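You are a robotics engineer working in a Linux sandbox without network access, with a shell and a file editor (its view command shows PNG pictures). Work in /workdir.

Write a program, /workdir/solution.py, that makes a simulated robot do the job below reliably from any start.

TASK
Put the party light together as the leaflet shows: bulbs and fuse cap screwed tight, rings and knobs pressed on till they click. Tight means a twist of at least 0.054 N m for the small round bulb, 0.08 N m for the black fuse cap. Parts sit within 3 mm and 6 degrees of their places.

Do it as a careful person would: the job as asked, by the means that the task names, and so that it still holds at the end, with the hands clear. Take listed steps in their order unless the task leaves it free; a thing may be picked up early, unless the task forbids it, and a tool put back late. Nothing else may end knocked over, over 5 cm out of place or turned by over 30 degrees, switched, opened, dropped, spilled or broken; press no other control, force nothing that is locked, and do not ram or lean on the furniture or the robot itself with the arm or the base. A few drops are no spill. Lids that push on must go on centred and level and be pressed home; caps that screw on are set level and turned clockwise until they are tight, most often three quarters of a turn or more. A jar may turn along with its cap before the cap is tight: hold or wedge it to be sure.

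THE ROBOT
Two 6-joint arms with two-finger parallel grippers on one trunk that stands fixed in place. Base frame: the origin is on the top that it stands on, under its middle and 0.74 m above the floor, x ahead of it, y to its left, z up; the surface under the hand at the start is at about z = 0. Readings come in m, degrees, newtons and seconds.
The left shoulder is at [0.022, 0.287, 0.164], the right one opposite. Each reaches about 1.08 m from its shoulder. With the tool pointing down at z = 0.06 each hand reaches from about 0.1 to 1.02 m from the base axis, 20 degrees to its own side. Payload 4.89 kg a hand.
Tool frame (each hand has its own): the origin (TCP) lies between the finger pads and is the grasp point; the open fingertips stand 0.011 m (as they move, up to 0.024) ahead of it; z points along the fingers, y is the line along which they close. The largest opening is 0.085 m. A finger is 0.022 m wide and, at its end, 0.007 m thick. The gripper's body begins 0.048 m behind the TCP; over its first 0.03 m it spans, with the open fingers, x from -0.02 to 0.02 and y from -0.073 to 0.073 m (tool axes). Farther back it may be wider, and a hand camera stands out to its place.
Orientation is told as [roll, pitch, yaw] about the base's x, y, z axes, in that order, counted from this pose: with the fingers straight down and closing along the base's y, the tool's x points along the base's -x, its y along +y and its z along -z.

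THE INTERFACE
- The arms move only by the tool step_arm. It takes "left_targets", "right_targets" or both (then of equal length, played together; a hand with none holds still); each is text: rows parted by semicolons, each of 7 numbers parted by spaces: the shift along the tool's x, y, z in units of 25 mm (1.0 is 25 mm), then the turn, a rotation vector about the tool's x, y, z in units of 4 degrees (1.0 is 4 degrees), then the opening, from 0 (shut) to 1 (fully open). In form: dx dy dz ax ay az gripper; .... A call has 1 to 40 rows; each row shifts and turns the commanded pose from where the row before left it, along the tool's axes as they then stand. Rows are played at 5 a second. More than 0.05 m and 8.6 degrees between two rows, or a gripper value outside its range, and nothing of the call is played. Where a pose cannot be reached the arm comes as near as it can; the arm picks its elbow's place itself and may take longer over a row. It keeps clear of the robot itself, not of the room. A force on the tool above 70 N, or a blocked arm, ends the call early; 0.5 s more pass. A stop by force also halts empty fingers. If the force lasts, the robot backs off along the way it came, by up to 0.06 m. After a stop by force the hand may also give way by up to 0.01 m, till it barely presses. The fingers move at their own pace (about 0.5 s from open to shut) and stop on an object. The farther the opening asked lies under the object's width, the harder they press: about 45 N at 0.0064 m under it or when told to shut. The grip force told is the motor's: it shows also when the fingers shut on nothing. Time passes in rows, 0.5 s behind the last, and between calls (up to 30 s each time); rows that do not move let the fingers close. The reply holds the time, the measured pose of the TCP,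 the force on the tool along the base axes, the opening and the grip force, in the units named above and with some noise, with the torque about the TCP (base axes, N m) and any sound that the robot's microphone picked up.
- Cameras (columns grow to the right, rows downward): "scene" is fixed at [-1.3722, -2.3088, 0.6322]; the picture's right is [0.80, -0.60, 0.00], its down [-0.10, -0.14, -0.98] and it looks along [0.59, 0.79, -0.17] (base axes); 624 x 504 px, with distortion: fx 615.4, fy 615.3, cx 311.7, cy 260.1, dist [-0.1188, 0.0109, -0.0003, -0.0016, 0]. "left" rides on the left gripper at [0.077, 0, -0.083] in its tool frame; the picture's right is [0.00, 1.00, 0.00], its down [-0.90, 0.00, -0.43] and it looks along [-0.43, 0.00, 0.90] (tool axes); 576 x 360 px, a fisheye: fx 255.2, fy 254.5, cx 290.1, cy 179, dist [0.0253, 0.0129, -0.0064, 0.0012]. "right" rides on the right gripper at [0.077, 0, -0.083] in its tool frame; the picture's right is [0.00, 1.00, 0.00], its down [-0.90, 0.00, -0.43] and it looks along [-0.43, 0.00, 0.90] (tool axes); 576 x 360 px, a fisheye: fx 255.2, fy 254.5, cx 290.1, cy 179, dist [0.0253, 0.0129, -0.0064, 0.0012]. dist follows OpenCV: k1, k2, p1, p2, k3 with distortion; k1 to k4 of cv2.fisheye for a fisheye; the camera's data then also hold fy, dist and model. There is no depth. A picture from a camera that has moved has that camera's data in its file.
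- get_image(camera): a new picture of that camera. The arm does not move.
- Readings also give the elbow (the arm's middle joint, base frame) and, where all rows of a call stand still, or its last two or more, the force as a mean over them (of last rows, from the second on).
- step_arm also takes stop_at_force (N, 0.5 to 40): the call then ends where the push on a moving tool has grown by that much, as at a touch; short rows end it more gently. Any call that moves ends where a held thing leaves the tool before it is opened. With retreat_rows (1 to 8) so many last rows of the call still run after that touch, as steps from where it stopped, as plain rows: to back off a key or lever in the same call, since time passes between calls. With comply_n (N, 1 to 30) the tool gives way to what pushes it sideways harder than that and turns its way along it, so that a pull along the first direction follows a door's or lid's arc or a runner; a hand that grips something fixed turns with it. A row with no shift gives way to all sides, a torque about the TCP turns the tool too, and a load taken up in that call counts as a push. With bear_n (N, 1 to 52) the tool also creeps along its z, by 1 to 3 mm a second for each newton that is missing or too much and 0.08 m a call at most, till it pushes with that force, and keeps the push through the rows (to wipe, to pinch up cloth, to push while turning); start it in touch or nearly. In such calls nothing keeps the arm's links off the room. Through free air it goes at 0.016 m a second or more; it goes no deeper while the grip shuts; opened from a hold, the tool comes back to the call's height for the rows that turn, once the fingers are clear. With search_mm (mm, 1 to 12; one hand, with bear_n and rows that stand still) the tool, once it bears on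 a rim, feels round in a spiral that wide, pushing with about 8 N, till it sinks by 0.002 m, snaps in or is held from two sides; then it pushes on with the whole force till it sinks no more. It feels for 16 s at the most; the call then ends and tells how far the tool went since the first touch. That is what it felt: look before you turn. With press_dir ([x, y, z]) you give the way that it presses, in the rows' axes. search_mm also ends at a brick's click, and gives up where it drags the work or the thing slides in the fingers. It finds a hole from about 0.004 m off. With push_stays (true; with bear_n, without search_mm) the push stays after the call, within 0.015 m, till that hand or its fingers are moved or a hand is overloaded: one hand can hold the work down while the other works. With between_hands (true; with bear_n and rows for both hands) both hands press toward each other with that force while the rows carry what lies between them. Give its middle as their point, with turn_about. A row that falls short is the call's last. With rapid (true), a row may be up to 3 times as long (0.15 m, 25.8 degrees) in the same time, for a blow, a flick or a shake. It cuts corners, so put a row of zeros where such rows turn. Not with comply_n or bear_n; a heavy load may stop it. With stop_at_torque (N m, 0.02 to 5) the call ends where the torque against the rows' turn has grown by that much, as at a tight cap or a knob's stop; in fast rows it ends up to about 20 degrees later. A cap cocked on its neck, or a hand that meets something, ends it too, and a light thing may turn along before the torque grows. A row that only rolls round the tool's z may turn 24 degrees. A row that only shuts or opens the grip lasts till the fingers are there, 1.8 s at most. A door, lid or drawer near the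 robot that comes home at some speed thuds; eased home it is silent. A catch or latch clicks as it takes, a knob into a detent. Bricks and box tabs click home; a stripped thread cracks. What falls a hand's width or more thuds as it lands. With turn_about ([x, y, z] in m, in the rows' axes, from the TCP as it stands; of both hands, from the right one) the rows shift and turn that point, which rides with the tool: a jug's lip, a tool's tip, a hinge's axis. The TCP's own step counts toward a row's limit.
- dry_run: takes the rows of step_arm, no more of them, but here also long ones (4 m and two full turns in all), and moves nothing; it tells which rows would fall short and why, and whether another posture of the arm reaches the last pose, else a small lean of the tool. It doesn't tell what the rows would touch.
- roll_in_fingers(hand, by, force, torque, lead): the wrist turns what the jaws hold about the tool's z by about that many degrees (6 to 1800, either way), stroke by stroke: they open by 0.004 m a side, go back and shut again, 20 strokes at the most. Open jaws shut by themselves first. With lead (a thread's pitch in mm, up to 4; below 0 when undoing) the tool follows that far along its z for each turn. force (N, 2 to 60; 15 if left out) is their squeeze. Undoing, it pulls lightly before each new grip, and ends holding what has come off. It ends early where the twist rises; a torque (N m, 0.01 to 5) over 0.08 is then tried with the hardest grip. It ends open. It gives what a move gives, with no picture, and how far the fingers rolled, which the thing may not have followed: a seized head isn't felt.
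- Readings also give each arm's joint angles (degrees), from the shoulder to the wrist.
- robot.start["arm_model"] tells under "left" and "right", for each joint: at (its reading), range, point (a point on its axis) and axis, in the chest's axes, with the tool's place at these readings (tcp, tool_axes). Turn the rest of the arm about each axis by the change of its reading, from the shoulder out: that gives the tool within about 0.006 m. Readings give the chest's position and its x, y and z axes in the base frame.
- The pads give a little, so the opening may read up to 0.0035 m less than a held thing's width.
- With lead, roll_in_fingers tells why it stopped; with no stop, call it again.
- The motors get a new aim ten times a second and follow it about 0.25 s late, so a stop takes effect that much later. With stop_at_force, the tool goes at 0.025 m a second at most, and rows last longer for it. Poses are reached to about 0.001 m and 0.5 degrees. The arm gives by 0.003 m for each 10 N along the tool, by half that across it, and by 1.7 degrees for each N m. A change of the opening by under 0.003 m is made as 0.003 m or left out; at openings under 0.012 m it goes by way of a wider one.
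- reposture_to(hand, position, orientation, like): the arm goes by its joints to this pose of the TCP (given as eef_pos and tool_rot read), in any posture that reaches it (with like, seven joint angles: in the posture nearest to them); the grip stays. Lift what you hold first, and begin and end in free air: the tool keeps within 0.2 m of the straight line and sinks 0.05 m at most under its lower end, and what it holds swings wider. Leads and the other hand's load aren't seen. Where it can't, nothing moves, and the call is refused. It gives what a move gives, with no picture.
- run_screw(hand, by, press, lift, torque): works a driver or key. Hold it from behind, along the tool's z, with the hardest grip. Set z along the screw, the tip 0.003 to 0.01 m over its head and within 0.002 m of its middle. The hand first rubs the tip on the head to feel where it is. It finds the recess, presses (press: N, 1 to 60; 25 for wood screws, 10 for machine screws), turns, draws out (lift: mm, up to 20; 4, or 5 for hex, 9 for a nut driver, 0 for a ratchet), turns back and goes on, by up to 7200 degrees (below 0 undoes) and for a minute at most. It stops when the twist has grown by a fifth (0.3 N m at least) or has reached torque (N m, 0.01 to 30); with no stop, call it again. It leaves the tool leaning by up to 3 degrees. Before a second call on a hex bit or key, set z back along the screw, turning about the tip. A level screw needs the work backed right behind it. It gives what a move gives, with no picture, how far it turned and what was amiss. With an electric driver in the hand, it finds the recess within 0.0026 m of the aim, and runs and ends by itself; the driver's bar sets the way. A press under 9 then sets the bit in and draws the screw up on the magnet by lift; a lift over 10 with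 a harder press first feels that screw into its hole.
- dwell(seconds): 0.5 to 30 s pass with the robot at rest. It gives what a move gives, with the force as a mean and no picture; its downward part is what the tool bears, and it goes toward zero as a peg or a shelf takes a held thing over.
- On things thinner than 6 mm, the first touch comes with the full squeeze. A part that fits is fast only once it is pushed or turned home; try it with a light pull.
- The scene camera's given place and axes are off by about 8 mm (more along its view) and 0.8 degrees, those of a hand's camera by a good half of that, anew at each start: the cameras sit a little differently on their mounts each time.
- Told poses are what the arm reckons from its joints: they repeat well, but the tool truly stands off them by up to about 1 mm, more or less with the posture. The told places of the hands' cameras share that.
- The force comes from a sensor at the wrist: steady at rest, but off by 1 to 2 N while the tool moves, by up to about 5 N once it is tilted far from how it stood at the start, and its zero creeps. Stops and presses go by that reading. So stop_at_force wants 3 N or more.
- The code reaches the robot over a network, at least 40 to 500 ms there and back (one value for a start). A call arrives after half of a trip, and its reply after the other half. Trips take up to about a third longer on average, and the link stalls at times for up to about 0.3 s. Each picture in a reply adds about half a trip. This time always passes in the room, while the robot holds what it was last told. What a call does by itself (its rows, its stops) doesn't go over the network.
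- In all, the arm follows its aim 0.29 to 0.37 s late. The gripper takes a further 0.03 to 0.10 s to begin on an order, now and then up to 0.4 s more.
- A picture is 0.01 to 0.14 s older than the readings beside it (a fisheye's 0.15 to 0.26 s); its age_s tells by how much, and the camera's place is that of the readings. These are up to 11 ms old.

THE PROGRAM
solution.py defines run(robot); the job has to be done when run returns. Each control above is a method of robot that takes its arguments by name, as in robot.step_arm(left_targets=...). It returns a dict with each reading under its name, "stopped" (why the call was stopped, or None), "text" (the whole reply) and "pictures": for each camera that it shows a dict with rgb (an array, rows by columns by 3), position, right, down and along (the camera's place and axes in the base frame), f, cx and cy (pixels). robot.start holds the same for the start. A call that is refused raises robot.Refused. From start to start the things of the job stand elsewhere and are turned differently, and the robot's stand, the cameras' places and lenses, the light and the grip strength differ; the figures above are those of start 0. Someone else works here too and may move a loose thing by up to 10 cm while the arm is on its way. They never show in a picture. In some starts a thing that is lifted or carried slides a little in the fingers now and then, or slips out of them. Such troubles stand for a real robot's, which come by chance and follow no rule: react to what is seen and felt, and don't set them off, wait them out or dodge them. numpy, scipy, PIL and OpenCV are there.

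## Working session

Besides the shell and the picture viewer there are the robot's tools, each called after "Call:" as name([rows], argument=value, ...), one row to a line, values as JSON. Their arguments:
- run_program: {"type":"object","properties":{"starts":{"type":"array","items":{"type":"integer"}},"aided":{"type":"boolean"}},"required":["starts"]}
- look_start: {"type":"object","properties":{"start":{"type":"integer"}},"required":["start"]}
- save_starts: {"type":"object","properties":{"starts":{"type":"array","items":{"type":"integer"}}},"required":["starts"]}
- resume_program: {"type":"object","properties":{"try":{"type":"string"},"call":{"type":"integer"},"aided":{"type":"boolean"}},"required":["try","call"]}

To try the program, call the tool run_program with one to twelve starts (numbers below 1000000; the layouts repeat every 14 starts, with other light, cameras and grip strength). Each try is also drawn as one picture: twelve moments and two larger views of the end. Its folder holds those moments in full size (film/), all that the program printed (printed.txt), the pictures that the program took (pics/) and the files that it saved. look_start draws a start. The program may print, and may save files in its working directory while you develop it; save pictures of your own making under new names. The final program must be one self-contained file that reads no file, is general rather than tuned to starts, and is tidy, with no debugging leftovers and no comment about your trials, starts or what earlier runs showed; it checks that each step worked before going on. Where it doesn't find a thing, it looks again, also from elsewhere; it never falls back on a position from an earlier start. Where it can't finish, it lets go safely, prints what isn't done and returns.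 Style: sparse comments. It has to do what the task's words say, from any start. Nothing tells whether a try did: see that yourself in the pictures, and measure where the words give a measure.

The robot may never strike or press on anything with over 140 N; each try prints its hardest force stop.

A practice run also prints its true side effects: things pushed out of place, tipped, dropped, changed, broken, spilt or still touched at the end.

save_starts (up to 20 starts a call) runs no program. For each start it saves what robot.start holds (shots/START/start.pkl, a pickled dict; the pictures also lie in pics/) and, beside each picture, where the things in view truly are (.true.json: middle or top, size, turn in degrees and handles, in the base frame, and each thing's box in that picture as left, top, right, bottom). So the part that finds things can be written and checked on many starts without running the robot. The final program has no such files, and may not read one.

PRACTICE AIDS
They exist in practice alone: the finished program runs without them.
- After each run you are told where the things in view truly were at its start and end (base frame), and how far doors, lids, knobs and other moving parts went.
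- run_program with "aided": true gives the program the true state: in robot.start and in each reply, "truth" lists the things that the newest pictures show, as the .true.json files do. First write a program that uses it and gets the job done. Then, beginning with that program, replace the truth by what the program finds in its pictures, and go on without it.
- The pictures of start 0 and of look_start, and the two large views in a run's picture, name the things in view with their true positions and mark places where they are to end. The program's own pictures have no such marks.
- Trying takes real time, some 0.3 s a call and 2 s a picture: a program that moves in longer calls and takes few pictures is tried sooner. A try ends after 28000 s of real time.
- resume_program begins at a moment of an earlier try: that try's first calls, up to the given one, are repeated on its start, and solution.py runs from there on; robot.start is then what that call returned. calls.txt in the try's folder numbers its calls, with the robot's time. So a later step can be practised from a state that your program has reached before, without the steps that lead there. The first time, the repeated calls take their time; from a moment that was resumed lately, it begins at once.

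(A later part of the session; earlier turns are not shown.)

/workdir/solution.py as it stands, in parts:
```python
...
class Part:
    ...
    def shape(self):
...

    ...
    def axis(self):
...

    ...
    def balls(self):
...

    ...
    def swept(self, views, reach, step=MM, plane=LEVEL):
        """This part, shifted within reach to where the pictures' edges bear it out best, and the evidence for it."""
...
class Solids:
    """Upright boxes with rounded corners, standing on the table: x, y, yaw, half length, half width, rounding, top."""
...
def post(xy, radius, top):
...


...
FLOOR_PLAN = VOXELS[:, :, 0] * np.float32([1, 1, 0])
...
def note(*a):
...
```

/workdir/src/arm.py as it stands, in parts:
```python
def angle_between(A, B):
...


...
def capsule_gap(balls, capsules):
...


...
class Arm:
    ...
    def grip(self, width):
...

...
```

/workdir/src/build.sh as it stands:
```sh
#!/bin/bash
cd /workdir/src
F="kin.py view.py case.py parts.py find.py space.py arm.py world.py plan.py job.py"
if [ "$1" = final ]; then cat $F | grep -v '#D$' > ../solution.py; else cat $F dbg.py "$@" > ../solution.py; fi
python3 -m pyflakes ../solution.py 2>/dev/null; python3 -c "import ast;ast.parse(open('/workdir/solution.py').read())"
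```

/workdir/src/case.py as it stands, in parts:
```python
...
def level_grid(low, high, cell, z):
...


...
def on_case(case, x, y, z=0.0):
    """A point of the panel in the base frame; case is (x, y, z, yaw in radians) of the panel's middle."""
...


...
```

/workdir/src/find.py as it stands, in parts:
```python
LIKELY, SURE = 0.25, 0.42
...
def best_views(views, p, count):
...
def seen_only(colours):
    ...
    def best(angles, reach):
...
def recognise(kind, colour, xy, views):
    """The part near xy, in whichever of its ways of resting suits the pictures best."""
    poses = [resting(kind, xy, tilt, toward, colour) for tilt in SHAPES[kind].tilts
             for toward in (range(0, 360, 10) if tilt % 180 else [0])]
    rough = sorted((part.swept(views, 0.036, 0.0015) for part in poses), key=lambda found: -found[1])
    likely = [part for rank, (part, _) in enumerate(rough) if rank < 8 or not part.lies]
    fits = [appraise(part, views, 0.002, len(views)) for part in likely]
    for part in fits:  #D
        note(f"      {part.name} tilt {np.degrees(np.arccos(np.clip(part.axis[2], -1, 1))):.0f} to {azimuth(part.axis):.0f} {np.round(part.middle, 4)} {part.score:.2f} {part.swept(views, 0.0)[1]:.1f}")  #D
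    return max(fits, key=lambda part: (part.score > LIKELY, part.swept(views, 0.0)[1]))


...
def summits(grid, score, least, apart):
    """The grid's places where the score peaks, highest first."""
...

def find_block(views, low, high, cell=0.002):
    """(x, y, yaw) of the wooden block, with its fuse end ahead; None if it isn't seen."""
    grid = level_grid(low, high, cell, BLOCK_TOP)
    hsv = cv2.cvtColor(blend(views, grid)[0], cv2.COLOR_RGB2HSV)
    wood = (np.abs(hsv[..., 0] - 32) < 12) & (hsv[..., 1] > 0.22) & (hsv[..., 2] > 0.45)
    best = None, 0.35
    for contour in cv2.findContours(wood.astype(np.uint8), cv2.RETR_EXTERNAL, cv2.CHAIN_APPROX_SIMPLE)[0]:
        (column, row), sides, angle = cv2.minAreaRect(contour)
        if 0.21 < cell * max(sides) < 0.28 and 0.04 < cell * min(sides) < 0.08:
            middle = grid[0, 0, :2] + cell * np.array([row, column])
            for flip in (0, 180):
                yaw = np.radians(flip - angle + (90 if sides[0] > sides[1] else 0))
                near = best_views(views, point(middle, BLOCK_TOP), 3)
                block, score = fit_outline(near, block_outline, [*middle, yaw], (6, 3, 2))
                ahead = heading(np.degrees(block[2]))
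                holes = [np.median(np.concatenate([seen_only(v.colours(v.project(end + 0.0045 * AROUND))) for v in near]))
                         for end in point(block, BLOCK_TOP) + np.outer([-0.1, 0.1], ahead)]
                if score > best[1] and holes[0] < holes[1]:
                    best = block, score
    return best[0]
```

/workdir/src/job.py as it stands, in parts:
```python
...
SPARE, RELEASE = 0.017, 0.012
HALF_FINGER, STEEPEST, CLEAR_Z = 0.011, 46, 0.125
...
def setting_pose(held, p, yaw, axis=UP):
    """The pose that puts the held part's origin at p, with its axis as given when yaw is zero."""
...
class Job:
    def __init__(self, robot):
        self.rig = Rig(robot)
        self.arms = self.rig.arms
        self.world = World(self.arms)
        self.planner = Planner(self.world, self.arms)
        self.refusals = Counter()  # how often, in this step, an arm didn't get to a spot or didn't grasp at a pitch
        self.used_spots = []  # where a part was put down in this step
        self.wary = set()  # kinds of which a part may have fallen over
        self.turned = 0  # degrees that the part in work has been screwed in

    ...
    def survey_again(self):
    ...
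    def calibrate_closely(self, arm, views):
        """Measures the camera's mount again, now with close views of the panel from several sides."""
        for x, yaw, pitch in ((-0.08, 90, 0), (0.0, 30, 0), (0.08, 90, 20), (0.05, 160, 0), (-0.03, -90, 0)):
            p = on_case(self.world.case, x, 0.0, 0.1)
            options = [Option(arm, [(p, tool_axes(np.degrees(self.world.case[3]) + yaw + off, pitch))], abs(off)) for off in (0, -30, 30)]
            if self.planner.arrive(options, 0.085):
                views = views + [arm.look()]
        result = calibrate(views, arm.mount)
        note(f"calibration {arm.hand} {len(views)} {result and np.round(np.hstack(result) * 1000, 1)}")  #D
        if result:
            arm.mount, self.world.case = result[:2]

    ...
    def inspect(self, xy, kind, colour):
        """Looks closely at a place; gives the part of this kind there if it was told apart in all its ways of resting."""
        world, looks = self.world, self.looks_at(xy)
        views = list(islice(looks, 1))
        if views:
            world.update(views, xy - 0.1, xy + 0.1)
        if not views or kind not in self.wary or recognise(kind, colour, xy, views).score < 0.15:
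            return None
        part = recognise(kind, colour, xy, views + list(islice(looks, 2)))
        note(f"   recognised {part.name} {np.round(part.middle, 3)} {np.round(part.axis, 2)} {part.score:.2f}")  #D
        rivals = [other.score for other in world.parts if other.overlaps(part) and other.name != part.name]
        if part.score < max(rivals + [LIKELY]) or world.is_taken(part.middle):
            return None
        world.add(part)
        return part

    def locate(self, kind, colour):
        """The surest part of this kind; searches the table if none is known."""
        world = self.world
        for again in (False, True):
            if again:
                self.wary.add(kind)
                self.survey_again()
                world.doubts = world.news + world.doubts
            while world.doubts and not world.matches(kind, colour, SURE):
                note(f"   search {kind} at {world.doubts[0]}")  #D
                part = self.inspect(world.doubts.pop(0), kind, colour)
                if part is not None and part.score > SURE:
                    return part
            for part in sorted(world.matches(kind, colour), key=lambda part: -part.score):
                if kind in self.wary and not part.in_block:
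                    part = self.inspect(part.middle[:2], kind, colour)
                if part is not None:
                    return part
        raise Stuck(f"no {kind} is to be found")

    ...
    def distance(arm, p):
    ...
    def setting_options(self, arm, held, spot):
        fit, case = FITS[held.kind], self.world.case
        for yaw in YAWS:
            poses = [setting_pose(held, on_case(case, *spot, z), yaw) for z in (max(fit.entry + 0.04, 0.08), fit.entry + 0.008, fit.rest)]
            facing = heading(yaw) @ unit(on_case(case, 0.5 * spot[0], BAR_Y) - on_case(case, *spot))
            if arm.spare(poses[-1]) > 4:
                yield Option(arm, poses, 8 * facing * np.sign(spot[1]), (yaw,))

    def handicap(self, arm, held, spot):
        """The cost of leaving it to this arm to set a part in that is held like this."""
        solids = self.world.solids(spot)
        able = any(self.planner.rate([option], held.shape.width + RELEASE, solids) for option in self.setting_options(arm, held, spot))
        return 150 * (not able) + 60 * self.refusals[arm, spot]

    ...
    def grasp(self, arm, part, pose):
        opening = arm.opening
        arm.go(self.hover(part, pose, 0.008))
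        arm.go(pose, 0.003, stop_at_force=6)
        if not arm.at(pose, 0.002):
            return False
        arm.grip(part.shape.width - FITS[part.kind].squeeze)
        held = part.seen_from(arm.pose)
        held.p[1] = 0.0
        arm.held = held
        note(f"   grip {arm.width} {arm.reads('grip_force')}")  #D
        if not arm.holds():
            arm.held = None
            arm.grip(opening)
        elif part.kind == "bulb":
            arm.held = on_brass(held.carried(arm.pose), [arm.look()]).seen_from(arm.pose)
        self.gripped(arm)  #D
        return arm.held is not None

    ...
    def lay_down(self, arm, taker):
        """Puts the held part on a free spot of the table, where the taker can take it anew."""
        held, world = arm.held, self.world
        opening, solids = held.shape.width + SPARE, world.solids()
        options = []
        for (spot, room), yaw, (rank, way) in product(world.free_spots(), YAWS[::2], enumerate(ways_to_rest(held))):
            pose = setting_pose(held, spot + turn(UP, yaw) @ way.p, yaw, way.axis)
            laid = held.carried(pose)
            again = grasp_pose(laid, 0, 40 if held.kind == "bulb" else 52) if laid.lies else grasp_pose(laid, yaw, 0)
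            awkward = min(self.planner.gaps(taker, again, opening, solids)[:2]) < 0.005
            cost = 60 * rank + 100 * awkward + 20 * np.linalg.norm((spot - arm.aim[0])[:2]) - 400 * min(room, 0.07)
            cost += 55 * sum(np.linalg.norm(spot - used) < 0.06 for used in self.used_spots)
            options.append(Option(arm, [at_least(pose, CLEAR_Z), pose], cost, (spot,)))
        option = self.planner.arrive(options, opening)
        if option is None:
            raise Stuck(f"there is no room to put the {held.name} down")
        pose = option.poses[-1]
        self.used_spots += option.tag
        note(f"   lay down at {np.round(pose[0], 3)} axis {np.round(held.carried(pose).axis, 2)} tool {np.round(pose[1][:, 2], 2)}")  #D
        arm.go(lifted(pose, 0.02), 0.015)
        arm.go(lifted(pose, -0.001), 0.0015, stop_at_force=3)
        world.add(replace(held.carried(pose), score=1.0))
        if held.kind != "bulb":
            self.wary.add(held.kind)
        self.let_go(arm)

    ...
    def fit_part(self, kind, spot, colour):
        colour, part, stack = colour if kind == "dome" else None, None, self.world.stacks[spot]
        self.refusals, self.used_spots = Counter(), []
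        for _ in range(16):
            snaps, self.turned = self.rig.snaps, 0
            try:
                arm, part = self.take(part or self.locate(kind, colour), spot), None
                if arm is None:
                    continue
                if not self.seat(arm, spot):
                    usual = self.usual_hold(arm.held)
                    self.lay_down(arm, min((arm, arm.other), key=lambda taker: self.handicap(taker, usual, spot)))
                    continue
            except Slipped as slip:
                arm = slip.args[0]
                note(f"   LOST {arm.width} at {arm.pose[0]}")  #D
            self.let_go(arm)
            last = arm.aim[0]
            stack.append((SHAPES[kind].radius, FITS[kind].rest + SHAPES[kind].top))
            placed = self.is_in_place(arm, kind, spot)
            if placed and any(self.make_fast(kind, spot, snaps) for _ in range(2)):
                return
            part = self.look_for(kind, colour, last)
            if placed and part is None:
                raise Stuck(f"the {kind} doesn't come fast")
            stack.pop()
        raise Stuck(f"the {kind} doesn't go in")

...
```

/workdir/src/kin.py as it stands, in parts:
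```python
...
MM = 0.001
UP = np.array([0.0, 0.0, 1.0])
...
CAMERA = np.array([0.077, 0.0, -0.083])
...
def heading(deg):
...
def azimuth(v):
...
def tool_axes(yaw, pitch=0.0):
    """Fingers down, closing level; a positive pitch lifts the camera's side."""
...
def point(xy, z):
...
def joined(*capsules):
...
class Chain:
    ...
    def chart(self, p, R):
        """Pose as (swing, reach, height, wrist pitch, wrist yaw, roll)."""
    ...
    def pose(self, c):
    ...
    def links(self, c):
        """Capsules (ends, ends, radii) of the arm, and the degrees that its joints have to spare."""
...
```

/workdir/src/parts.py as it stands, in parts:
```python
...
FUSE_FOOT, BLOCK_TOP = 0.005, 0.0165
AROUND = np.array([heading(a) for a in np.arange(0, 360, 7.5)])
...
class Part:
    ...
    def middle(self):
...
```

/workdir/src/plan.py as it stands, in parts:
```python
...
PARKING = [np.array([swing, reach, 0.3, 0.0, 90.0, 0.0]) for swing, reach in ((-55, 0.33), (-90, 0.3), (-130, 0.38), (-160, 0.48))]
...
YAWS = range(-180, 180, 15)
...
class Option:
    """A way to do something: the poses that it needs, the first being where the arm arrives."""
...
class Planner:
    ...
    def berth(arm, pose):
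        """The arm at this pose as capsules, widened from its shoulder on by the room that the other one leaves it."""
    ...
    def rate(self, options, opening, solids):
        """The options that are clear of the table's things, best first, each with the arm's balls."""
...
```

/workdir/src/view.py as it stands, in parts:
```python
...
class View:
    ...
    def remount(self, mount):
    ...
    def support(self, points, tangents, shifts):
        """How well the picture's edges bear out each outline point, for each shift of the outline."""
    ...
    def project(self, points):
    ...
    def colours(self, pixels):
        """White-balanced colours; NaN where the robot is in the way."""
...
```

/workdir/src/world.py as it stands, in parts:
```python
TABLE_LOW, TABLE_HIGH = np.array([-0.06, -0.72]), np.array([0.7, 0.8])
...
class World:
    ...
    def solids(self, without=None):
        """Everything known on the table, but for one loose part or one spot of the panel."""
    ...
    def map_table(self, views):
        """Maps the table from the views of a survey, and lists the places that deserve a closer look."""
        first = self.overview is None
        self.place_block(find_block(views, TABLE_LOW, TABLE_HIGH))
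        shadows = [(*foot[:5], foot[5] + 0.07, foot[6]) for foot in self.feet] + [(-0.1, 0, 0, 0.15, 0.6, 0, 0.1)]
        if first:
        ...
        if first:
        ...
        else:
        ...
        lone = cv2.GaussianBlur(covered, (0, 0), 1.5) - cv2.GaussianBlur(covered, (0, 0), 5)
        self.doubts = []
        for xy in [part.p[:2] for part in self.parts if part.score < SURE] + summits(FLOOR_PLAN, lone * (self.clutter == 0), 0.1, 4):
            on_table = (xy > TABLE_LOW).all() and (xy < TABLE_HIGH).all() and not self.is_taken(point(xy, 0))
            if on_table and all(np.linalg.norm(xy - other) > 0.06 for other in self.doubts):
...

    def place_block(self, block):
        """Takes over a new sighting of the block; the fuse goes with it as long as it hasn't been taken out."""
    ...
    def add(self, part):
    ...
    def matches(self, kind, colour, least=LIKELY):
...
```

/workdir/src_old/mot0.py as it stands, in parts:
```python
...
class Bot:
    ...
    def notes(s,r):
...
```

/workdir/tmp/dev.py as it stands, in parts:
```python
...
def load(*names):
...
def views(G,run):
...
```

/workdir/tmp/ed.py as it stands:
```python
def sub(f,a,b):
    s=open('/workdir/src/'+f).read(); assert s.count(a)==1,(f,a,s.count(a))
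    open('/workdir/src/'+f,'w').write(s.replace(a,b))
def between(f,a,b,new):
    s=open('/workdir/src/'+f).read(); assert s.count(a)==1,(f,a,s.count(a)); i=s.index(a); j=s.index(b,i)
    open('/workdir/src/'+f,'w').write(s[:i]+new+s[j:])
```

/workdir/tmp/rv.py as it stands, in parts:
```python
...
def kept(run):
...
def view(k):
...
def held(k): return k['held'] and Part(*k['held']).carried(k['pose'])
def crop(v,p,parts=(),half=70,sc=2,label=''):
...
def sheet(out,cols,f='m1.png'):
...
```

```bash
cd /workdir/tmp; cat > b1.py <<'E'
from rv import *
K=kept('038_start176')
V=[view(k) for k in K[:22]]
# use the final mounts
m={h:[k for k in K if k['hand']==h][-1]['mount'] for h in ('left','right')}
for v,k in zip(V,K): v.remount(m[k['hand']])
b=find_block(V,TABLE_LOW,TABLE_HIGH); print(b)
out=[]
near=best_views(V,point(b,BLOCK_TOP),3)
ahead=heading(np.degrees(b[2]))
for v in near+[view(K[124]),view(K[138])]:
    for s in (-0.1,0.1):
        e=point(b,BLOCK_TOP)+s*ahead
        c=seen_only(v.colours(v.project(e+0.0045*AROUND)))
        out.append(crop(v,e,half=30,sc=3,label=f'{e[1]:.2f} {np.median(c) if len(c) else -1:.2f} {len(c)}'))
sheet(out,5)
E
python3 b1.py
```

```text
[ 0.1687933  -0.34678523  1.72772023]
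```

View /workdir/tmp/m1.png

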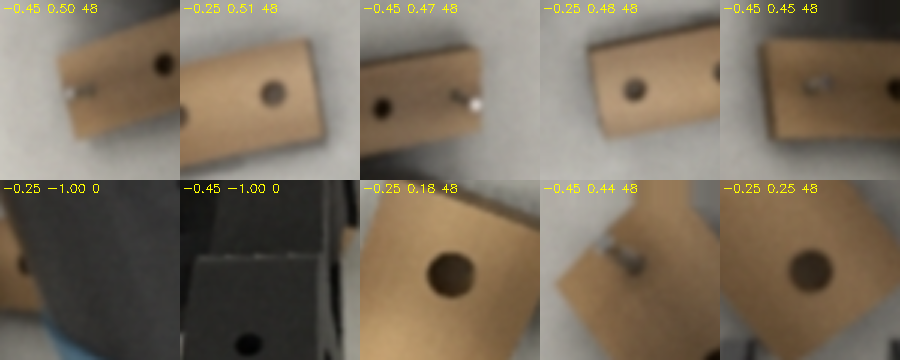

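```bash
cd /workdir/tmp; cat > b2.py <<'E'
from rv import *
import re
from multiprocessing import Pool
def first(run,n=22):
    out=[]
    with open(f'/workdir/runs/{run}/views.pkl','rb') as f:
        for _ in range(n): out.append(pickle.load(f))
    return out
def one(run):
    try:
        t=open(f'/workdir/runs/{run}/notes.txt').read()
        m=re.findall(r'take fuse \[\s*(\S+)\s+(\S+)',t)
        if not m: return run,None
        true=np.array(m[0],float)
        if '176' in run: true=np.array([0.183,-0.446])
        K=first(run); V=[view(k) for k in K]
        for h in ('left','right'):
            mm=np.array(re.search(r'calibration %s \[(.*?)\]'%h,t)[1].split(),float)[:6]/1000
            for v,k in zip(V,K):
                if k['hand']==h: v.remount(mm)
        b=find_block(V,TABLE_LOW,TABLE_HIGH)
        ends=point(b,BLOCK_TOP)+np.outer([-0.1,0.1],heading(np.degrees(b[2])))
        ok=np.linalg.norm(ends[1,:2]-true)<0.05
        if not ok: ends=ends[::-1]
        res=[]
        for e in ends:
            near=best_views(V,e,3)
            ratio=np.nanmedian([np.nanmedian(v.colours(v.project(e+0.004*AROUND)))/np.nanmedian(v.colours(v.project(e+0.011*AROUND))) for v in near])
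            sh=level_grid([-0.003]*2,[0.0035]*2,0.001,0.0).reshape(-1,3)
            sup=np.mean([v.support(e+0.0065*AROUND,np.cross(UP,AROUND),sh).mean(1).max() for v in near])
            res+= [ratio,sup]
        return run,ok,np.round(res,2)
    except Exception as ex: return run,repr(ex)
R=[d.split('/')[-1] for p in ('028','031','032','038') for d in sorted(glob.glob(f'/workdir/runs/{p}*'))]
with Pool(6) as P:
    for r in P.map(one,R): print(*r)
E
nproc; time python3 b2.py
```

```text
2
028_start140 True [0.45 0.68 0.84 0.24]
028_start141 True [0.42 0.63 0.78 0.21]
028_start142 True [0.42 0.69 0.85 0.17]
028_start143 None
028_start144 True [0.41 0.75 0.83 0.29]
028_start145 True [0.39 0.74 0.86 0.29]
028_start146 None
031_start147 True [0.43 0.73 0.76 0.31]
031_start148 True [0.45 0.7  0.97 0.24]
031_start149 True [0.5  0.64 0.81 0.26]
031_start150 True [0.43 0.67 0.81 0.27]
031_start151 True [0.44 0.75 0.87 0.32]
031_start152 True [0.41 0.82 0.89 0.32]
031_start153 True [0.41 0.73 0.81 0.28]
031_start157 True [0.42 0.8  0.89 0.36]
031_start160 True [0.44 0.72 0.83 0.28]
032_start161 True [0.39 0.77 0.8  0.32]
032_start162 True [0.44 0.75 0.93 0.26]
032_start163 True [0.44 0.72 0.83 0.26]
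032_start164 True [0.48 0.58 0.83 0.3 ]
032_start165 True [0.43 0.72 0.84 0.28]
032_start166 True [0.45 0.71 0.86 0.31]
032_start167 True [0.45 0.72 0.82 0.34]
032_start168 True [0.41 0.79 0.84 0.27]
032_start169 True [0.42 0.73 0.78 0.22]
032_start170 True [0.45 0.65 0.82 0.24]
032_start172 True [0.41 0.72 0.92 0.25]
032_start173 True [0.43 0.71 0.81 0.28]
038_start174 True [0.44 0.79 0.88 0.2 ]
038_start175 True [0.4  0.7  0.8  0.29]
038_start176 False [0.53 0.61 0.87 0.27]
038_start177 True [0.42 0.75 0.73 0.26]
038_start178 True [0.42 0.74 0.8  0.29]
038_start179 True [0.51 0.64 0.88 0.31]
038_start180 True [0.4  0.78 0.87 0.34]
038_start181 True [0.51 0.62 0.82 0.26]
038_start182 True [0.42 0.75 0.8  0.2 ]
038_start183 True [0.42 0.68 0.81 0.18]
038_start184 True [0.4  0.77 0.83 0.23]
038_start185 True [0.47 0.67 0.89 0.33]
real	0m33.273s
user	1m2.490s
sys	0m2.144s
```

```bash
cd /workdir/src; PYTHONPATH=../tmp python3 - <<'E'
from ed import *
sub('find.py', '''def find_block(views, low, high, cell=0.002):''', '''def hollow(views, p):
    """The evidence that the block has an empty hole at p."""
    rim, shifts = p + 0.0065 * AROUND, level_grid([-0.003] * 2, [0.0035] * 2, MM, 0.0).reshape(-1, 3)
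    return sum(view.support(rim, np.cross(UP, AROUND), shifts).mean(1).max() - 0.47 for view in best_views(views, p, 3))


def find_block(views, low, high, cell=0.002):''')
sub('find.py', '''                ahead = heading(np.degrees(block[2]))
                holes = [np.median(np.concatenate([seen_only(v.colours(v.project(end + 0.0045 * AROUND))) for v in near]))
                         for end in point(block, BLOCK_TOP) + np.outer([-0.1, 0.1], ahead)]
                if score > best[1] and holes[0] < holes[1]:
''', '''                back, front = point(block, BLOCK_TOP) + np.outer([-0.1, 0.1], heading(np.degrees(block[2])))
                if score > best[1] and hollow(views, back) > hollow(views, front):
''')
sub('job.py', '''            arm.held = None
            arm.grip(opening)
        elif''', '''            if part.in_block and arm.width < 0.002:
                self.world.place_block(self.world.block + [0, 0, np.pi])  # the fuse must be at its other end
            arm.held = None
            arm.grip(opening)
        elif''')
E
cd ../tmp; python3 b2.py | awk '{print $2}' | sort | uniq -c; cd ..; for r in 175 185; do sed -n '/== bulb blue/,/== dome red/p' runs/038_start$r/notes.txt | grep -v "   dry\|      \| pic \| case " | cut -c1-170 | sed 's/^ *//' | tr '\n' '|' | cut -c1-2500; echo; sed -n 3p runs/038_start$r/notes.txt | grep -o "bulb([^ ]*" | tr '\n' ' '; echo; done
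```

```text
      2 None
     38 True
== bulb blue t=931.0 call 262|search bulb at [0.46  0.768]|search bulb at [ 0.588 -0.496]|search bulb at [0.052 0.048]|search bulb at [-0.052  0.408]|search bulb at [0.14 0.68]|search bulb at [-0.06  0.04]|search bulb at [0.452 0.68 ]|search bulb at [-0.036 -0.392]|search bulb at [0.092 0.512]|search bulb at [0.524 0.68 ]|search bulb at [0.612 0.672]|search bulb at [ 0.092 -0.328]|search bulb at [ 0.5  -0.12]|calibration left [  -2.7    2.4    4.7    2.1    7.4    2.4  280.1   15.4   58.  2945.2  795.1]|calibration right [  -2.     0.8    9.2    4.     2.1    5.7  279.9   16.    58.  2946.8  747.4]|fuse(0.22,-0.34)0.50 cap(0.41,-0.18)0.97 yellow dome(0.37,0.22)0.95 blue dome(0.29,0.23)0.93 knob(0.35,-0.26)0.91 ring(0.51,-0.26)0.88 knob(0.34,-0.37)0.87 ring(0.53,-0.3|recognised bulb [ 0.39  -0.394  0.012] [ 0.03 -0.97  0.22] 0.63|take bulb [ 0.39  -0.394  0.012] right (0, 40)|glance [(array([-0.2, -0.1]), np.float64(0.91))]|confirm [-0.1 -0.1] 0.1 0.90 0.86|grip 0.0248 23.0|seat (-165,)|[353 step] stopped in row 12 (right hand): the force on the tool changed by as much as was asked; the commanded pose now lies on the row's line, as far along as the to|down -0.3 [0.  1.  1.2]|seen [-2. -2.] 0.00|seen [0.5 0.9] 0.64|[364 roll] stopped: the twist at the wrist rose to the torque asked for|rolled 1072.0 the twist at the wrist rose to the torque asked for z 47.2|== dome red t=1380.9 call 366|

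bulb(0.34,-0.50)0.85 bulb(0.30,-0.18)0.80 bulb(0.39,-0.39)0.76 
== bulb blue t=787.1 call 220|search bulb at [0.47648618 0.63747284]|search bulb at [0.084 0.016]|search bulb at [0.108 0.512]|search bulb at [0.468 0.76 ]|search bulb at [0.004 0.32 ]|search bulb at [ 0.588 -0.504]|search bulb at [-0.06  0.04]|search bulb at [ 0.156 -0.448]|search bulb at [ 0.14 -0.36]|search bulb at [0.148 0.376]|search bulb at [-0.044 -0.392]|search bulb at [-0.052  0.424]|search bulb at [ 0.076 -0.32 ]|search bulb at [0.012 0.08 ]|search bulb at [-0.004 -0.24 ]|search bulb at [0.652 0.688]|search bulb at [ 0.532 -0.152]|search bulb at [0.484 0.272]|calibration left [   -4.2     2.     -0.9     3.5     8.9     8.8   328.2    51.1    58.  -1560.6   873.2]|calibration right [   -0.6     1.5     0.6     8.2    -2.1     1.2   327.6    51.4    58.  -1559.    812.4]|fuse(0.22,-0.40)0.50 yellow dome(0.35,0.45)0.95 blue dome(0.42,0.31)0.95 knob(0.13,-0.28)0.89 red dome(0.18,0.34)0.89 ring(0.39,-0.20)0.85 knob(0.48,-0.41)0.85 cap(0.51,-|recognised bulb [0.202 0.042 0.012] [0.91 0.33 0.22] 0.50|take bulb [0.202 0.042 0.012] right (-30, 0)|glance [(array([ 0.1, -0.4]), np.float64(0.87))]|confirm [-0.   0.3] 0.0 0.82 0.78|grip 0.0244 24.4|lay down at [0.17  0.11  0.031] axis [0.89 0.4  0.22] tool [-0. -0. -1.]|recognised bulb [0.17  0.111 0.012] [0.86 0.46 0.22] 0.49|take bulb [0.17  0.111 0.012] left (0, 33)|glance [(array([-0.6, -0.4]), np.float64(0.67))]|confirm [0.3 0.1] 0.2 0.70 0.63|grip 0.0248 25.2|seat (-60,)|[362 step] stopped in row 11 (left hand): the force on the tool changed by as much as was asked; the commanded pose now lies on the row's line, as far along as the too|down 2.0 [-0.6 -1.1  0.2]|[363 step] the left tool went since the first touch: [0.0009, -0.001, 0.0002] | stopped in row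 3 (left hand): it sank and bears again, or is held from two sides; the c|felt -0.4 [-1.4 -1.2  1.6]|seen [-1.   1.1] 0.62|rolled 1050.0 None z 48.1|[374 roll] stopped: the twist at the wrist rose to the torque asked for|rolled 37.0 the twist at the wrist rose to the torque asked for z 48.4|== dome red t=1450.2 call 376|

bulb(0.21,0.15)0.70 bulb(0.01,-0.21)0.60 bulb(0.20,0.04)0.59 
```

```bash
cd /workdir; python3 tmp/summ.py 038_start179 'ring|knob' 2600 | cut -c1-2600;  python3 tmp/summ.py 038_start175 'dome' 2600; python3 tmp/summ.py 038_start182 'ring g' 2600; python3 tmp/summ.py 038_start180 'dome y' 2600 | sed 's/news \[\[.*\]\]//'
```

```text
# 038_start179
== ring red t=1042.4 call 334 take ring [0.146 0.006 0.] right (-30, 0) glance [] take ring [0.095 -0.031 0.] right (135, 0) SWUNG 10 [1. 5. -1.] lay down at [0.45 0.282 0.022] axis [0. 0. 1.] tool [0. 0.17 -0.99] recognised ring [0.451 0.29 0.006] [0. 0. 1.] 0.67 take ring [0.451 0.29 0.] left (90, 0) seat (60,) down 1.5 seen [-0.8 0.2] 0.55 touch z 35.1 press 30 True z 33.7
== ring blue t=1371.6 call 461 S recognised ring [0.054 -0.012 0.03] [-0.99 0.14 0.] 0.11 S recognised ring [0.086 0.515 0.03] [0.5 -0.87 0.] 0.28 SSS recognised ring [0.424 0.719 0.03] [0.17 -0.98 0.] 0.32 S recognised ring [-0.03 0.048 0.03] [0.09 -1. 0.] 0.50 no way to ring [-0.03055888 0.05461229 0.0296] SSSSSSS recognised ring [-0.07 0.39 0.03] [-1. -0.01 0.] 0.35 S recognised ring [0.523 -0.113 0.03] [1. -0.04 0.] 0.30 S recognised ring [0.664 0.668 0.03] [-0.01 1. 0.] 0.23 S recognised ring [0.565 0.665 0.03] [0. -1. 0.] 0.18 recognised ring [-0.075 0.427 0.03] [1. 0.01 0.] 0.26 no way to ring [-0.08138859 0.42738876 0.0296] recognised ring [0.423 0.7 0.03] [0.34 -0.94 0.] 0.14 recognised ring [-0.028 0.048 0.03] [-0.08 -1. 0.] 0.30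 no way to ring [-0.02744593 0.05438179 0.0296] recognised ring [0.46 0.757 0.03] [0.85 -0.52 0.] 0.16 recognised ring [0.086 0.514 0.03] [0.49 -0.87 0.] 0.33 no way to ring [0.08236268 0.51997331 0.0296] recognised ring [0.305 -0.227 0.006] [0. 0. 1.] 0.51 take ring [0.305 -0.227 0.] right (-120, 0) seat (-75,) down 3.9 seen [-1.4 0.] 0.57 touch z 34.7 press 30 True z 33.2
== knob None t=2349.4 call 692 take knob [0.004 -0.206 0.] right (90, 12) seat (-15,) down 15.1 felt 9.3 felt 9.1 down 14.2 felt 9.1 felt 5.5 lay down at [0.152 0.07 0.031] axis [-0. -0. 1.] tool [-0.21 -0.01 -0.98] recognised knob [0.155 0.07 0.009] [0. 0. 1.] 0.74 take knob [0.155 0.07 0.] left (75, 0) seat (-30,) down 9.2 felt 0.3 seen [-0.9 -0.2] 0.79 touch z 45.3 press 30 True z 43.9
# 038_start175
== dome green t=1476.2 call 405 take green dome [0.395 0.5 0.] left (15, 0) seat (-135,) down 7.1 felt 6.9 felt 7.1 down 6.9 felt 7.0 felt 6.9 lay down at [0.33 -0.15 0.034] axis [-0. 0. 1.] tool [-0. 0. -1.] recognised green dome [0.331 -0.151 0.026] [0. 0. 1.] 0.64 take green dome [0.331 -0.151 0.] right (-60, 0) seat (-60,) down 0.1 seen [-0.6 -0.5] 0.71
# 038_start182
== ring green t=1337.0 call 426 take ring [0.043 -0.301 0.] right (105, 40) SWUNG 55 [-1. -0. 0.] lay down at [0.493 -0.354 0.048] axis [0.5 -0.87 -0.] tool [0.04 -0.08 -1.] recognised ring [0.493 -0.348 0.03] [0.5 -0.87 0.] 0.65 take ring [0.49 -0.343 0.03] right (0, 47) seat (0,) down 3.1 seen [0.5 0.] 0.40 touch z 35.3 press 30 True z 33.9
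# 038_start180
== dome yellow t=945.5 call 308 take yellow dome [0.467 0.21 0.] left (-15, -15) LOST 0.0415 at [0.4643 0.2098 0.0665] SURVEY doubts 14  recognised yellow dome [0.466 0.209 0.026] [0. 0. 1.] 0.83 take yellow dome [0.466 0.209 0.] left (-15, -15) seat (15,) down 0.4 seen [-2.8 -0.5] 0.76
```

```bash
cd /workdir/src; PYTHONPATH=../tmp python3 - <<'E'
from ed import *
sub('job.py', '''        self.wary = set()  # kinds of which a part may have fallen over''', '''        self.wary = False  # whether the part in work may have fallen over''')
sub('job.py', '''if not views or kind not in self.wary or''', '''if not views or not self.wary or''')
sub('job.py', '''                self.wary.add(kind)
                self.survey_again()
                world.doubts = world.news + world.doubts
''', '''                self.wary = True
                self.survey_again()
                world.doubts = world.news + world.doubts
            if not world.matches(kind, colour, SURE):
                world.doubts = [part.middle[:2] for part in world.matches(kind, colour, 0.0)] + world.doubts
''')
sub('job.py', '''if kind in self.wary and not part.in_block''', '''if self.wary and not part.in_block''')
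sub('job.py', '''        self.wary.add(kind)
        self.survey_again()
        for xy''', '''        self.wary = True
        self.survey_again()
        for xy''')
sub('job.py', '''        if held.kind != "bulb":
            self.wary.add(held.kind)
''', '''        self.wary |= held.kind != "bulb"
''')
sub('job.py', '''self.refusals, self.used_spots = Counter(), []''', '''self.refusals, self.used_spots, self.wary = Counter(), [], False''')
E
grep -n wary *.py; sed -n '/def locate/,/def look_for/p' job.py
```

```text
job.py:104:        self.wary = False  # whether the part in work may have fallen over
job.py:173:        if not views or not self.wary or recognise(kind, colour, xy, views).score < 0.15:
job.py:188:                self.wary = True
job.py:199:                if self.wary and not part.in_block:
job.py:207:        self.wary = True
job.py:362:        self.wary |= held.kind != "bulb"
job.py:523:        self.refusals, self.used_spots, self.wary = Counter(), [], False
x4.py:20:            job.lay_down(arm, arm); job.wary.clear()
    def locate(self, kind, colour):
        """The surest part of this kind; searches the table if none is known."""
        world = self.world
        for again in (False, True):
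            if again:
                self.wary = True
                self.survey_again()
                world.doubts = world.news + world.doubts
            if not world.matches(kind, colour, SURE):
                world.doubts = [part.middle[:2] for part in world.matches(kind, colour, 0.0)] + world.doubts
            while world.doubts and not world.matches(kind, colour, SURE):
                note(f"   search {kind} at {world.doubts[0]}")  #D
                part = self.inspect(world.doubts.pop(0), kind, colour)
                if part is not None and part.score > SURE:
                    return part
            for part in sorted(world.matches(kind, colour), key=lambda part: -part.score):
                if self.wary and not part.in_block:
                    part = self.inspect(part.middle[:2], kind, colour)
                if part is not None:
                    return part
        raise Stuck(f"no {kind} is to be found")

    def look_for(self, kind, colour, near):
```

```bash
cd /workdir/src; PYTHONPATH=../tmp python3 - <<'E'
from ed import *
sub('job.py', '''        self.wary = False  # whether the part in work may have fallen over
''', '''        self.wary = False  # whether the part in work may have fallen over
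        self.missing = set()  # kinds of which a part was lost and hasn't been found
''')
sub('job.py', '''            if part is not None:
                return part
        return None

    def glance''', '''            if part is not None:
                return part
        self.missing.add(kind)
        return None

    def glance''')
sub('job.py', '''Counter(), [], False''', '''Counter(), [], kind in self.missing''')
sub('find.py', '''    for part in fits:  #D
        note(f"      {part.name} tilt {np.degrees(np.arccos(np.clip(part.axis[2], -1, 1))):.0f} to {azimuth(part.axis):.0f} {np.round(part.middle, 4)} {part.score:.2f} {part.swept(views, 0.0)[1]:.1f}")  #D
''','')
E
sed -i '1s/^$/\n/' case.py; head -4 case.py; for f in view parts find space arm world plan job; do echo $f $(head -3 $f.py | grep -c '^$') $(tail -1 $f.py | grep -c '^$'); done; tail -2 kin.py | cat -A | cut -c1-60
./build.sh final; cd ..; python3 - <<'E'
import ast,re,builtins,collections
src=open('solution.py').read(); t=ast.parse(src)
names=collections.Counter(n.id for n in ast.walk(t) if isinstance(n,ast.Name) and isinstance(n.ctx,ast.Load))
attrs=collections.Counter(n.attr for n in ast.walk(t) if isinstance(n,ast.Attribute) and isinstance(n.ctx,ast.Load))
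stored={n.id for n in ast.walk(t) if isinstance(n,ast.Name) and isinstance(n.ctx,ast.Store)}
defs={n.name for n in ast.walk(t) if isinstance(n,(ast.FunctionDef,ast.ClassDef))}
args={a.arg for n in ast.walk(t) if isinstance(n,ast.arguments) for a in n.args+n.kwonlyargs+[x for x in (n.vararg,n.kwarg) if x]}
imps={(a.asname or a.name) for n in ast.walk(t) if isinstance(n,(ast.Import,ast.ImportFrom)) for a in n.names}
exc={n.name for n in ast.walk(t) if isinstance(n,ast.ExceptHandler)}
print('undefined',[n for n in names if n not in stored|defs|args|imps|exc and not hasattr(builtins,n)])
print('unused defs',[d for d in defs|imps if not names[d] and not attrs[d]])
top={x.id for n in t.body if isinstance(n,ast.Assign) for y in n.targets for x in ast.walk(y) if isinstance(x,ast.Name)}
print('unused const',[d for d in top if not names[d]])
print('unused attrs',{n.attr for n in ast.walk(t) if isinstance(n,ast.Attribute) and isinstance(n.ctx,ast.Store)}-set(attrs))
for f in ast.walk(t):
    if isinstance(f,ast.FunctionDef):
        ld={n.id for n in ast.walk(f) if isinstance(n,ast.Name) and isinstance(n.ctx,ast.Load)}
        st={n.id for n in ast.walk(f) if isinstance(n,ast.Name) and isinstance(n.ctx,ast.Store)}|{a.arg for a in f.args.args}
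        if st-ld-{'_','self'}: print(f.name,st-ld-{'_','self'})
print(len(src.splitlines()), max(map(len,src.splitlines())), sum(len(l)>130 for l in src.splitlines()), '\n\n\n\n' in src)
print([l for l in src.splitlines() if re.search(r'note\(|#D|open\(|pickle|truth',l)])
print([l.strip() for l in src.splitlines() if '#' in l])
E
```

```text
COLOURS = ("red", "yellow", "green", "blue")
HUES = {"red": 0.0, "yellow": 47.0, "green": 138.0, "blue": 220.0}
PANEL_Z = 0.058
LAMP_X = dict(zip(COLOURS, (-0.132, -0.044, 0.044, 0.132)))
view 2 1
parts 2 0
find 2 0
space 2 0
arm 2 0
world 2 0
plan 2 0
job 2 0
        return (*ends, np.array([part[2] for part in parts])
$
undefined []
unused defs ['__init__', 'run']
unused const []
unused attrs set()
panel_outline {'view'}
block_outline {'view'}
1846 138 11 True
[]
["# The trunk's mast as capsules: ends, ends, radii.", 'wall: tuple  # radius, from, to', 'circles: tuple  # radius, height, and the end that it shows from: 1 the top, -1 the underside', 'ball: tuple = ()  # radius, half height, middle, lowest height that shows', 'tilts: tuple = (0, 90, 180)  # of its axis, in the ways that it can rest on the table', 'self.held = None  # the part between the fingers, in the tool frame', 'foot: float  # fingertips above its underside', 'entry: float  # where it begins to go on', 'rest: float  # where it is let go', 'play: float  # how much higher it may come to rest', 'shows: float  # the share of its outline that a picture bears out once it is there', 'squeeze: float = 0.005  # how far under its width the jaws are told to go', 'THREAD = 720  # degrees that a bulb or the cap goes at least before it is home', "# Hand poses for the overview: x, y to the hand's own side, yaw of the left hand.", "self.refusals = Counter()  # how often, in this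 step, an arm didn't get to a spot or didn't grasp at a pitch", 'self.used_spots = []  # where a part was put down in this step', 'self.wary = False  # whether the part in work may have fallen over', "self.missing = set()  # kinds of which a part was lost and hasn't been found", 'self.turned = 0  # degrees that the part in work has been screwed in', '# Looking', '# Taking and setting down', 'self.world.place_block(self.world.block + [0, 0, np.pi])  # the fuse must be at its other end', '# Making fast', '# The whole']
```

```bash
cd /workdir/src; cat > build.sh <<'E'
#!/bin/bash
cd /workdir/src
F="kin.py view.py case.py parts.py find.py space.py arm.py world.py plan.py job.py"
if [ "$1" = final ]; then cat $F | grep -v '#D$' | python3 -c "import re,sys;sys.stdout.write(re.sub(r'\n{4,}','\n\n\n',sys.stdin.read()))" > ../solution.py; else cat $F dbg.py "$@" > ../solution.py; fi
python3 -c "import ast;ast.parse(open('/workdir/solution.py').read())"
E
grep -n '.\{129,\}' kin.py view.py case.py parts.py find.py space.py arm.py world.py plan.py job.py | grep -v '#D$'
```

```text
view.py:61:        return cv2.GaussianBlur(np.dstack([weight * np.cos(2 * angle), weight * np.sin(2 * angle)]).astype(np.float32), (0, 0), 1.0)
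find.py:74:        thread = view.colours(view.project(part.p - np.outer(np.linspace(0.016, 0.027, 8), part.axis)[:, None] + 0.002 * AROUND[::8]))
arm.py:78:        hand = (p + np.array([[0, 0, -0.1], CAMERA]) @ R.T, p + np.array([[0, 0, -0.04], CAMERA]) @ R.T, np.array([0.075, 0.03]))
arm.py:90:            excess = max(max(np.linalg.norm(u[0] - v[0]) / 0.04, angle_between(u[1], v[1]) / 8.2) for u, v in zip(poses, poses[1:]))
world.py:27:        return Solids(rows + [post(ball, ball[3], part.height) for part in self.parts if part is not without for ball in part.balls()])
world.py:67:        for xy in [part.p[:2] for part in self.parts if part.score < SURE] + summits(FLOOR_PLAN, lone * (self.clutter == 0), 0.1, 4):
plan.py:4:PARKING = [np.array([swing, reach, 0.3, 0.0, 90.0, 0.0]) for swing, reach in ((-55, 0.33), (-90, 0.3), (-130, 0.38), (-160, 0.48))]
plan.py:38:                  capsule_gap(np.vstack([hand, wrist]), [part[:4] for part in links]) - 0.02, capsule_gap(balls, self.pillars[arm])]
plan.py:103:        places = [(None, self.berth(idle, idle.aim))] * idle.parked + [(c, self.berth(idle, idle.chain.pose(c))) for c in PARKING]
job.py:50:    return part.middle + (foot + (HALF_FINGER - aside) * sin - 0.5 * shape.top) * UP + np.sign(pitch) * aside * R[:, 0] - tips, R
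job.py:145:            options = [Option(arm, [(p, tool_axes(np.degrees(self.world.case[3]) + yaw + off, pitch))], abs(off)) for off in (0, -30, 30)]
job.py:161:                options.append(Option(arm, [(point(xy, 0.0) - CLEAR_Z * R[:, 2], R)], alike + pitch / 2 + self.distance(arm, xy), (yaw,)))
job.py:253:            poses = [setting_pose(held, on_case(case, *spot, z), yaw) for z in (max(fit.entry + 0.04, 0.08), fit.entry + 0.008, fit.rest)]
job.py:261:        able = any(self.planner.rate([option], held.shape.width + RELEASE, solids) for option in self.setting_options(arm, held, spot))
```

```bash
cd /workdir/src; PYTHONPATH=../tmp python3 - <<'E'
from ed import *
sub('view.py','''        return cv2.GaussianBlur(np.dstack([weight * np.cos(2 * angle), weight * np.sin(2 * angle)]).astype(np.float32), (0, 0), 1.0)
''','''        doubled = np.dstack([weight * np.cos(2 * angle), weight * np.sin(2 * angle)])
        return cv2.GaussianBlur(doubled.astype(np.float32), (0, 0), 1.0)
''')
sub('find.py','''        thread = view.colours(view.project(part.p - np.outer(np.linspace(0.016, 0.027, 8), part.axis)[:, None] + 0.002 * AROUND[::8]))
''','''        stem = part.p - np.outer(np.linspace(0.016, 0.027, 8), part.axis)
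        thread = view.colours(view.project(stem[:, None] + 0.002 * AROUND[::8]))
''')
sub('arm.py','''        hand = (p + np.array([[0, 0, -0.1], CAMERA]) @ R.T, p + np.array([[0, 0, -0.04], CAMERA]) @ R.T, np.array([0.075, 0.03]))
        return joined(self.chain.links(self.chain.chart(p, R))[0], hand)
''','''        ends = [p + np.array([[0, 0, z], CAMERA]) @ R.T for z in (-0.1, -0.04)]
        return joined(self.chain.links(self.chain.chart(p, R))[0], (*ends, np.array([0.075, 0.03])))
''')
sub('arm.py','''            excess = max(max(np.linalg.norm(u[0] - v[0]) / 0.04, angle_between(u[1], v[1]) / 8.2) for u, v in zip(poses, poses[1:]))
''','''            excess = max(max(np.linalg.norm(u[0] - v[0]) / 0.04, angle_between(u[1], v[1]) / 8.2)
                         for u, v in zip(poses, poses[1:]))
''')
sub('world.py','''        return Solids(rows + [post(ball, ball[3], part.height) for part in self.parts if part is not without for ball in part.balls()])
''','''        rows += [post(ball, ball[3], part.height) for part in self.parts if part is not without for ball in part.balls()]
        return Solids(rows)
''')
sub('world.py','''        self.doubts = []
        for xy in [part.p[:2] for part in self.parts if part.score < SURE] + summits(FLOOR_PLAN, lone * (self.clutter == 0), 0.1, 4):
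''','''        self.doubts, unsure = [], [part.p[:2] for part in self.parts if part.score < SURE]
        for xy in unsure + summits(FLOOR_PLAN, lone * (self.clutter == 0), 0.1, 4):
''')
sub('plan.py','''PARKING = [np.array([swing, reach, 0.3, 0.0, 90.0, 0.0]) for swing, reach in ((-55, 0.33), (-90, 0.3), (-130, 0.38), (-160, 0.48))]
''','''PARKING = [np.array([*place, 0.3, 0.0, 90.0, 0.0]) for place in ((-55, 0.33), (-90, 0.3), (-130, 0.38), (-160, 0.48))]
''')
sub('plan.py','''- 0.02, capsule_gap(balls, self.pillars[arm])]''','''- 0.02,
                  capsule_gap(balls, self.pillars[arm])]''')
sub('plan.py','''        places = [(None, self.berth(idle, idle.aim))] * idle.parked + [(c, self.berth(idle, idle.chain.pose(c))) for c in PARKING]
''','''        places = [(None, self.berth(idle, idle.aim))] * idle.parked
        places += [(chart, self.berth(idle, idle.chain.pose(chart))) for chart in PARKING]
''')
sub('job.py','''    return part.middle + (foot + (HALF_FINGER - aside) * sin - 0.5 * shape.top) * UP + np.sign(pitch) * aside * R[:, 0] - tips, R
''','''    rise = foot + (HALF_FINGER - aside) * sin - 0.5 * shape.top
    return part.middle + rise * UP + np.sign(pitch) * aside * R[:, 0] - tips, R
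''')
sub('job.py','''            p = on_case(self.world.case, x, 0.0, 0.1)
            options = [Option(arm, [(p, tool_axes(np.degrees(self.world.case[3]) + yaw + off, pitch))], abs(off)) for off in (0, -30, 30)]
''','''            p, along = on_case(self.world.case, x, 0.0, 0.1), np.degrees(self.world.case[3])
            options = [Option(arm, [(p, tool_axes(along + yaw + off, pitch))], abs(off)) for off in (0, -30, 30)]
''')
sub('job.py','''                options.append(Option(arm, [(point(xy, 0.0) - CLEAR_Z * R[:, 2], R)], alike + pitch / 2 + self.distance(arm, xy), (yaw,)))
''','''                cost = alike + pitch / 2 + self.distance(arm, xy)
                options.append(Option(arm, [(point(xy, 0.0) - CLEAR_Z * R[:, 2], R)], cost, (yaw,)))
''')
sub('job.py','''        for yaw in YAWS:
            poses = [setting_pose(held, on_case(case, *spot, z), yaw) for z in (max(fit.entry + 0.04, 0.08), fit.entry + 0.008, fit.rest)]
''','''        heights = max(fit.entry + 0.04, 0.08), fit.entry + 0.008, fit.rest
        for yaw in YAWS:
            poses = [setting_pose(held, on_case(case, *spot, z), yaw) for z in heights]
''')
sub('job.py','''        solids = self.world.solids(spot)
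        able = any(self.planner.rate([option], held.shape.width + RELEASE, solids) for''','''        solids, opening = self.world.solids(spot), held.shape.width + RELEASE
        able = any(self.planner.rate([option], opening, solids) for''')
s=open('kin.py').read()
open('kin.py','w').write('"""Puts the party light together: maps the table with the hand cameras, then fits the parts in the leaflet\'s order."""\n\n'+s)
s=open('case.py').read(); open('case.py','w').write('\n'+s)
E
./build.sh final; cd ..; wc -l solution.py; head -5 solution.py; tail -16 solution.py; cp solution.py tmp/final1.py; ls start0/pics; ls runs/038_start174
```

```text
1856 solution.py
"""Puts the party light together: maps the table with the hand cameras, then fits the parts in the leaflet's order."""

from collections import Counter
from copy import copy
from dataclasses import dataclass, replace
        if self.world.room is not None:
            self.planner.retire()


def run(robot):
    job, left = Job(robot), list(STEPS)
    try:
        views = job.survey()
        for arm in job.arms:
            job.calibrate_closely(arm, views[arm])
        while left:
            job.fit_part(*left[0])
            left.pop(0)
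    except (Stuck, robot.Refused) as trouble:
        print(f"Stopped: {trouble}. Not done:", ", ".join(f"{colour or ''} {kind}".strip() for kind, _, colour in left))
    job.clear_away()
000_left.json
000_left.png
000_right.json
000_right.png
000_scene.json
000_scene.png
calls.txt
film
film.png
log.txt
notes.txt
pics
printed.txt
solution.py
views.pkl
```

View /workdir/runs/038_start183/film.png

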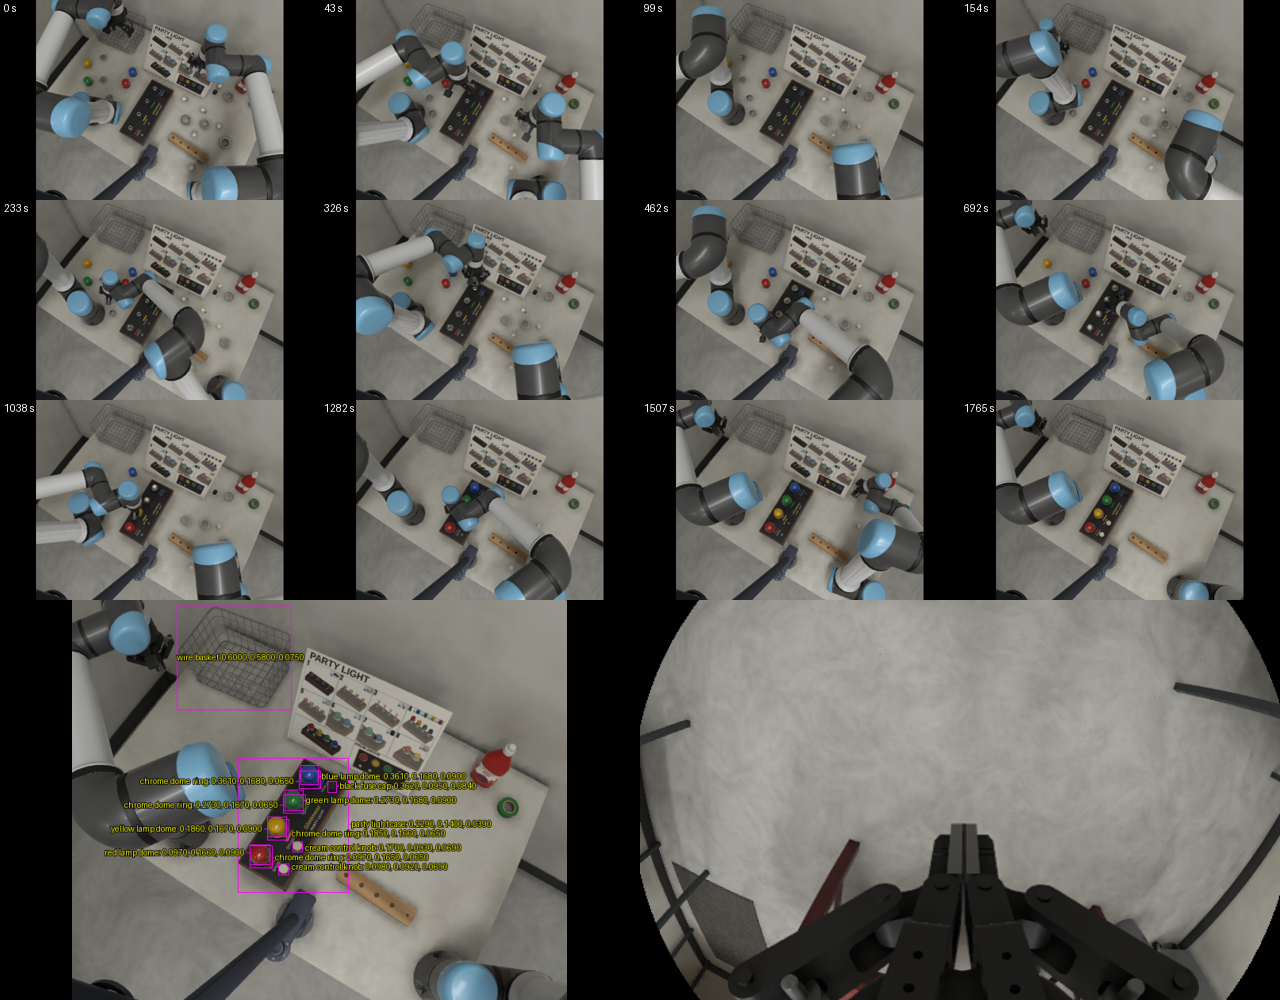

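```bash
cd /workdir; grep -n "roll_in" runs/038_start183/calls.txt | head -3 | cut -c1-250; sed -n 300,304p runs/038_start183/calls.txt | cut -c1-250; du -sh runs | cut -f1; df -h . | tail -1
```

```text
263:263 462.4 s roll_in_fingers
302:302 610.6 s roll_in_fingers
305:305 628.8 s roll_in_fingers
300 547.2 s step_arm
301 549.9 s step_arm
302 610.6 s roll_in_fingers
303 611.8 s step_arm
304 617.0 s step_arm
7.4G
/dev/vda        252G  8.8G   73G  11% /
```

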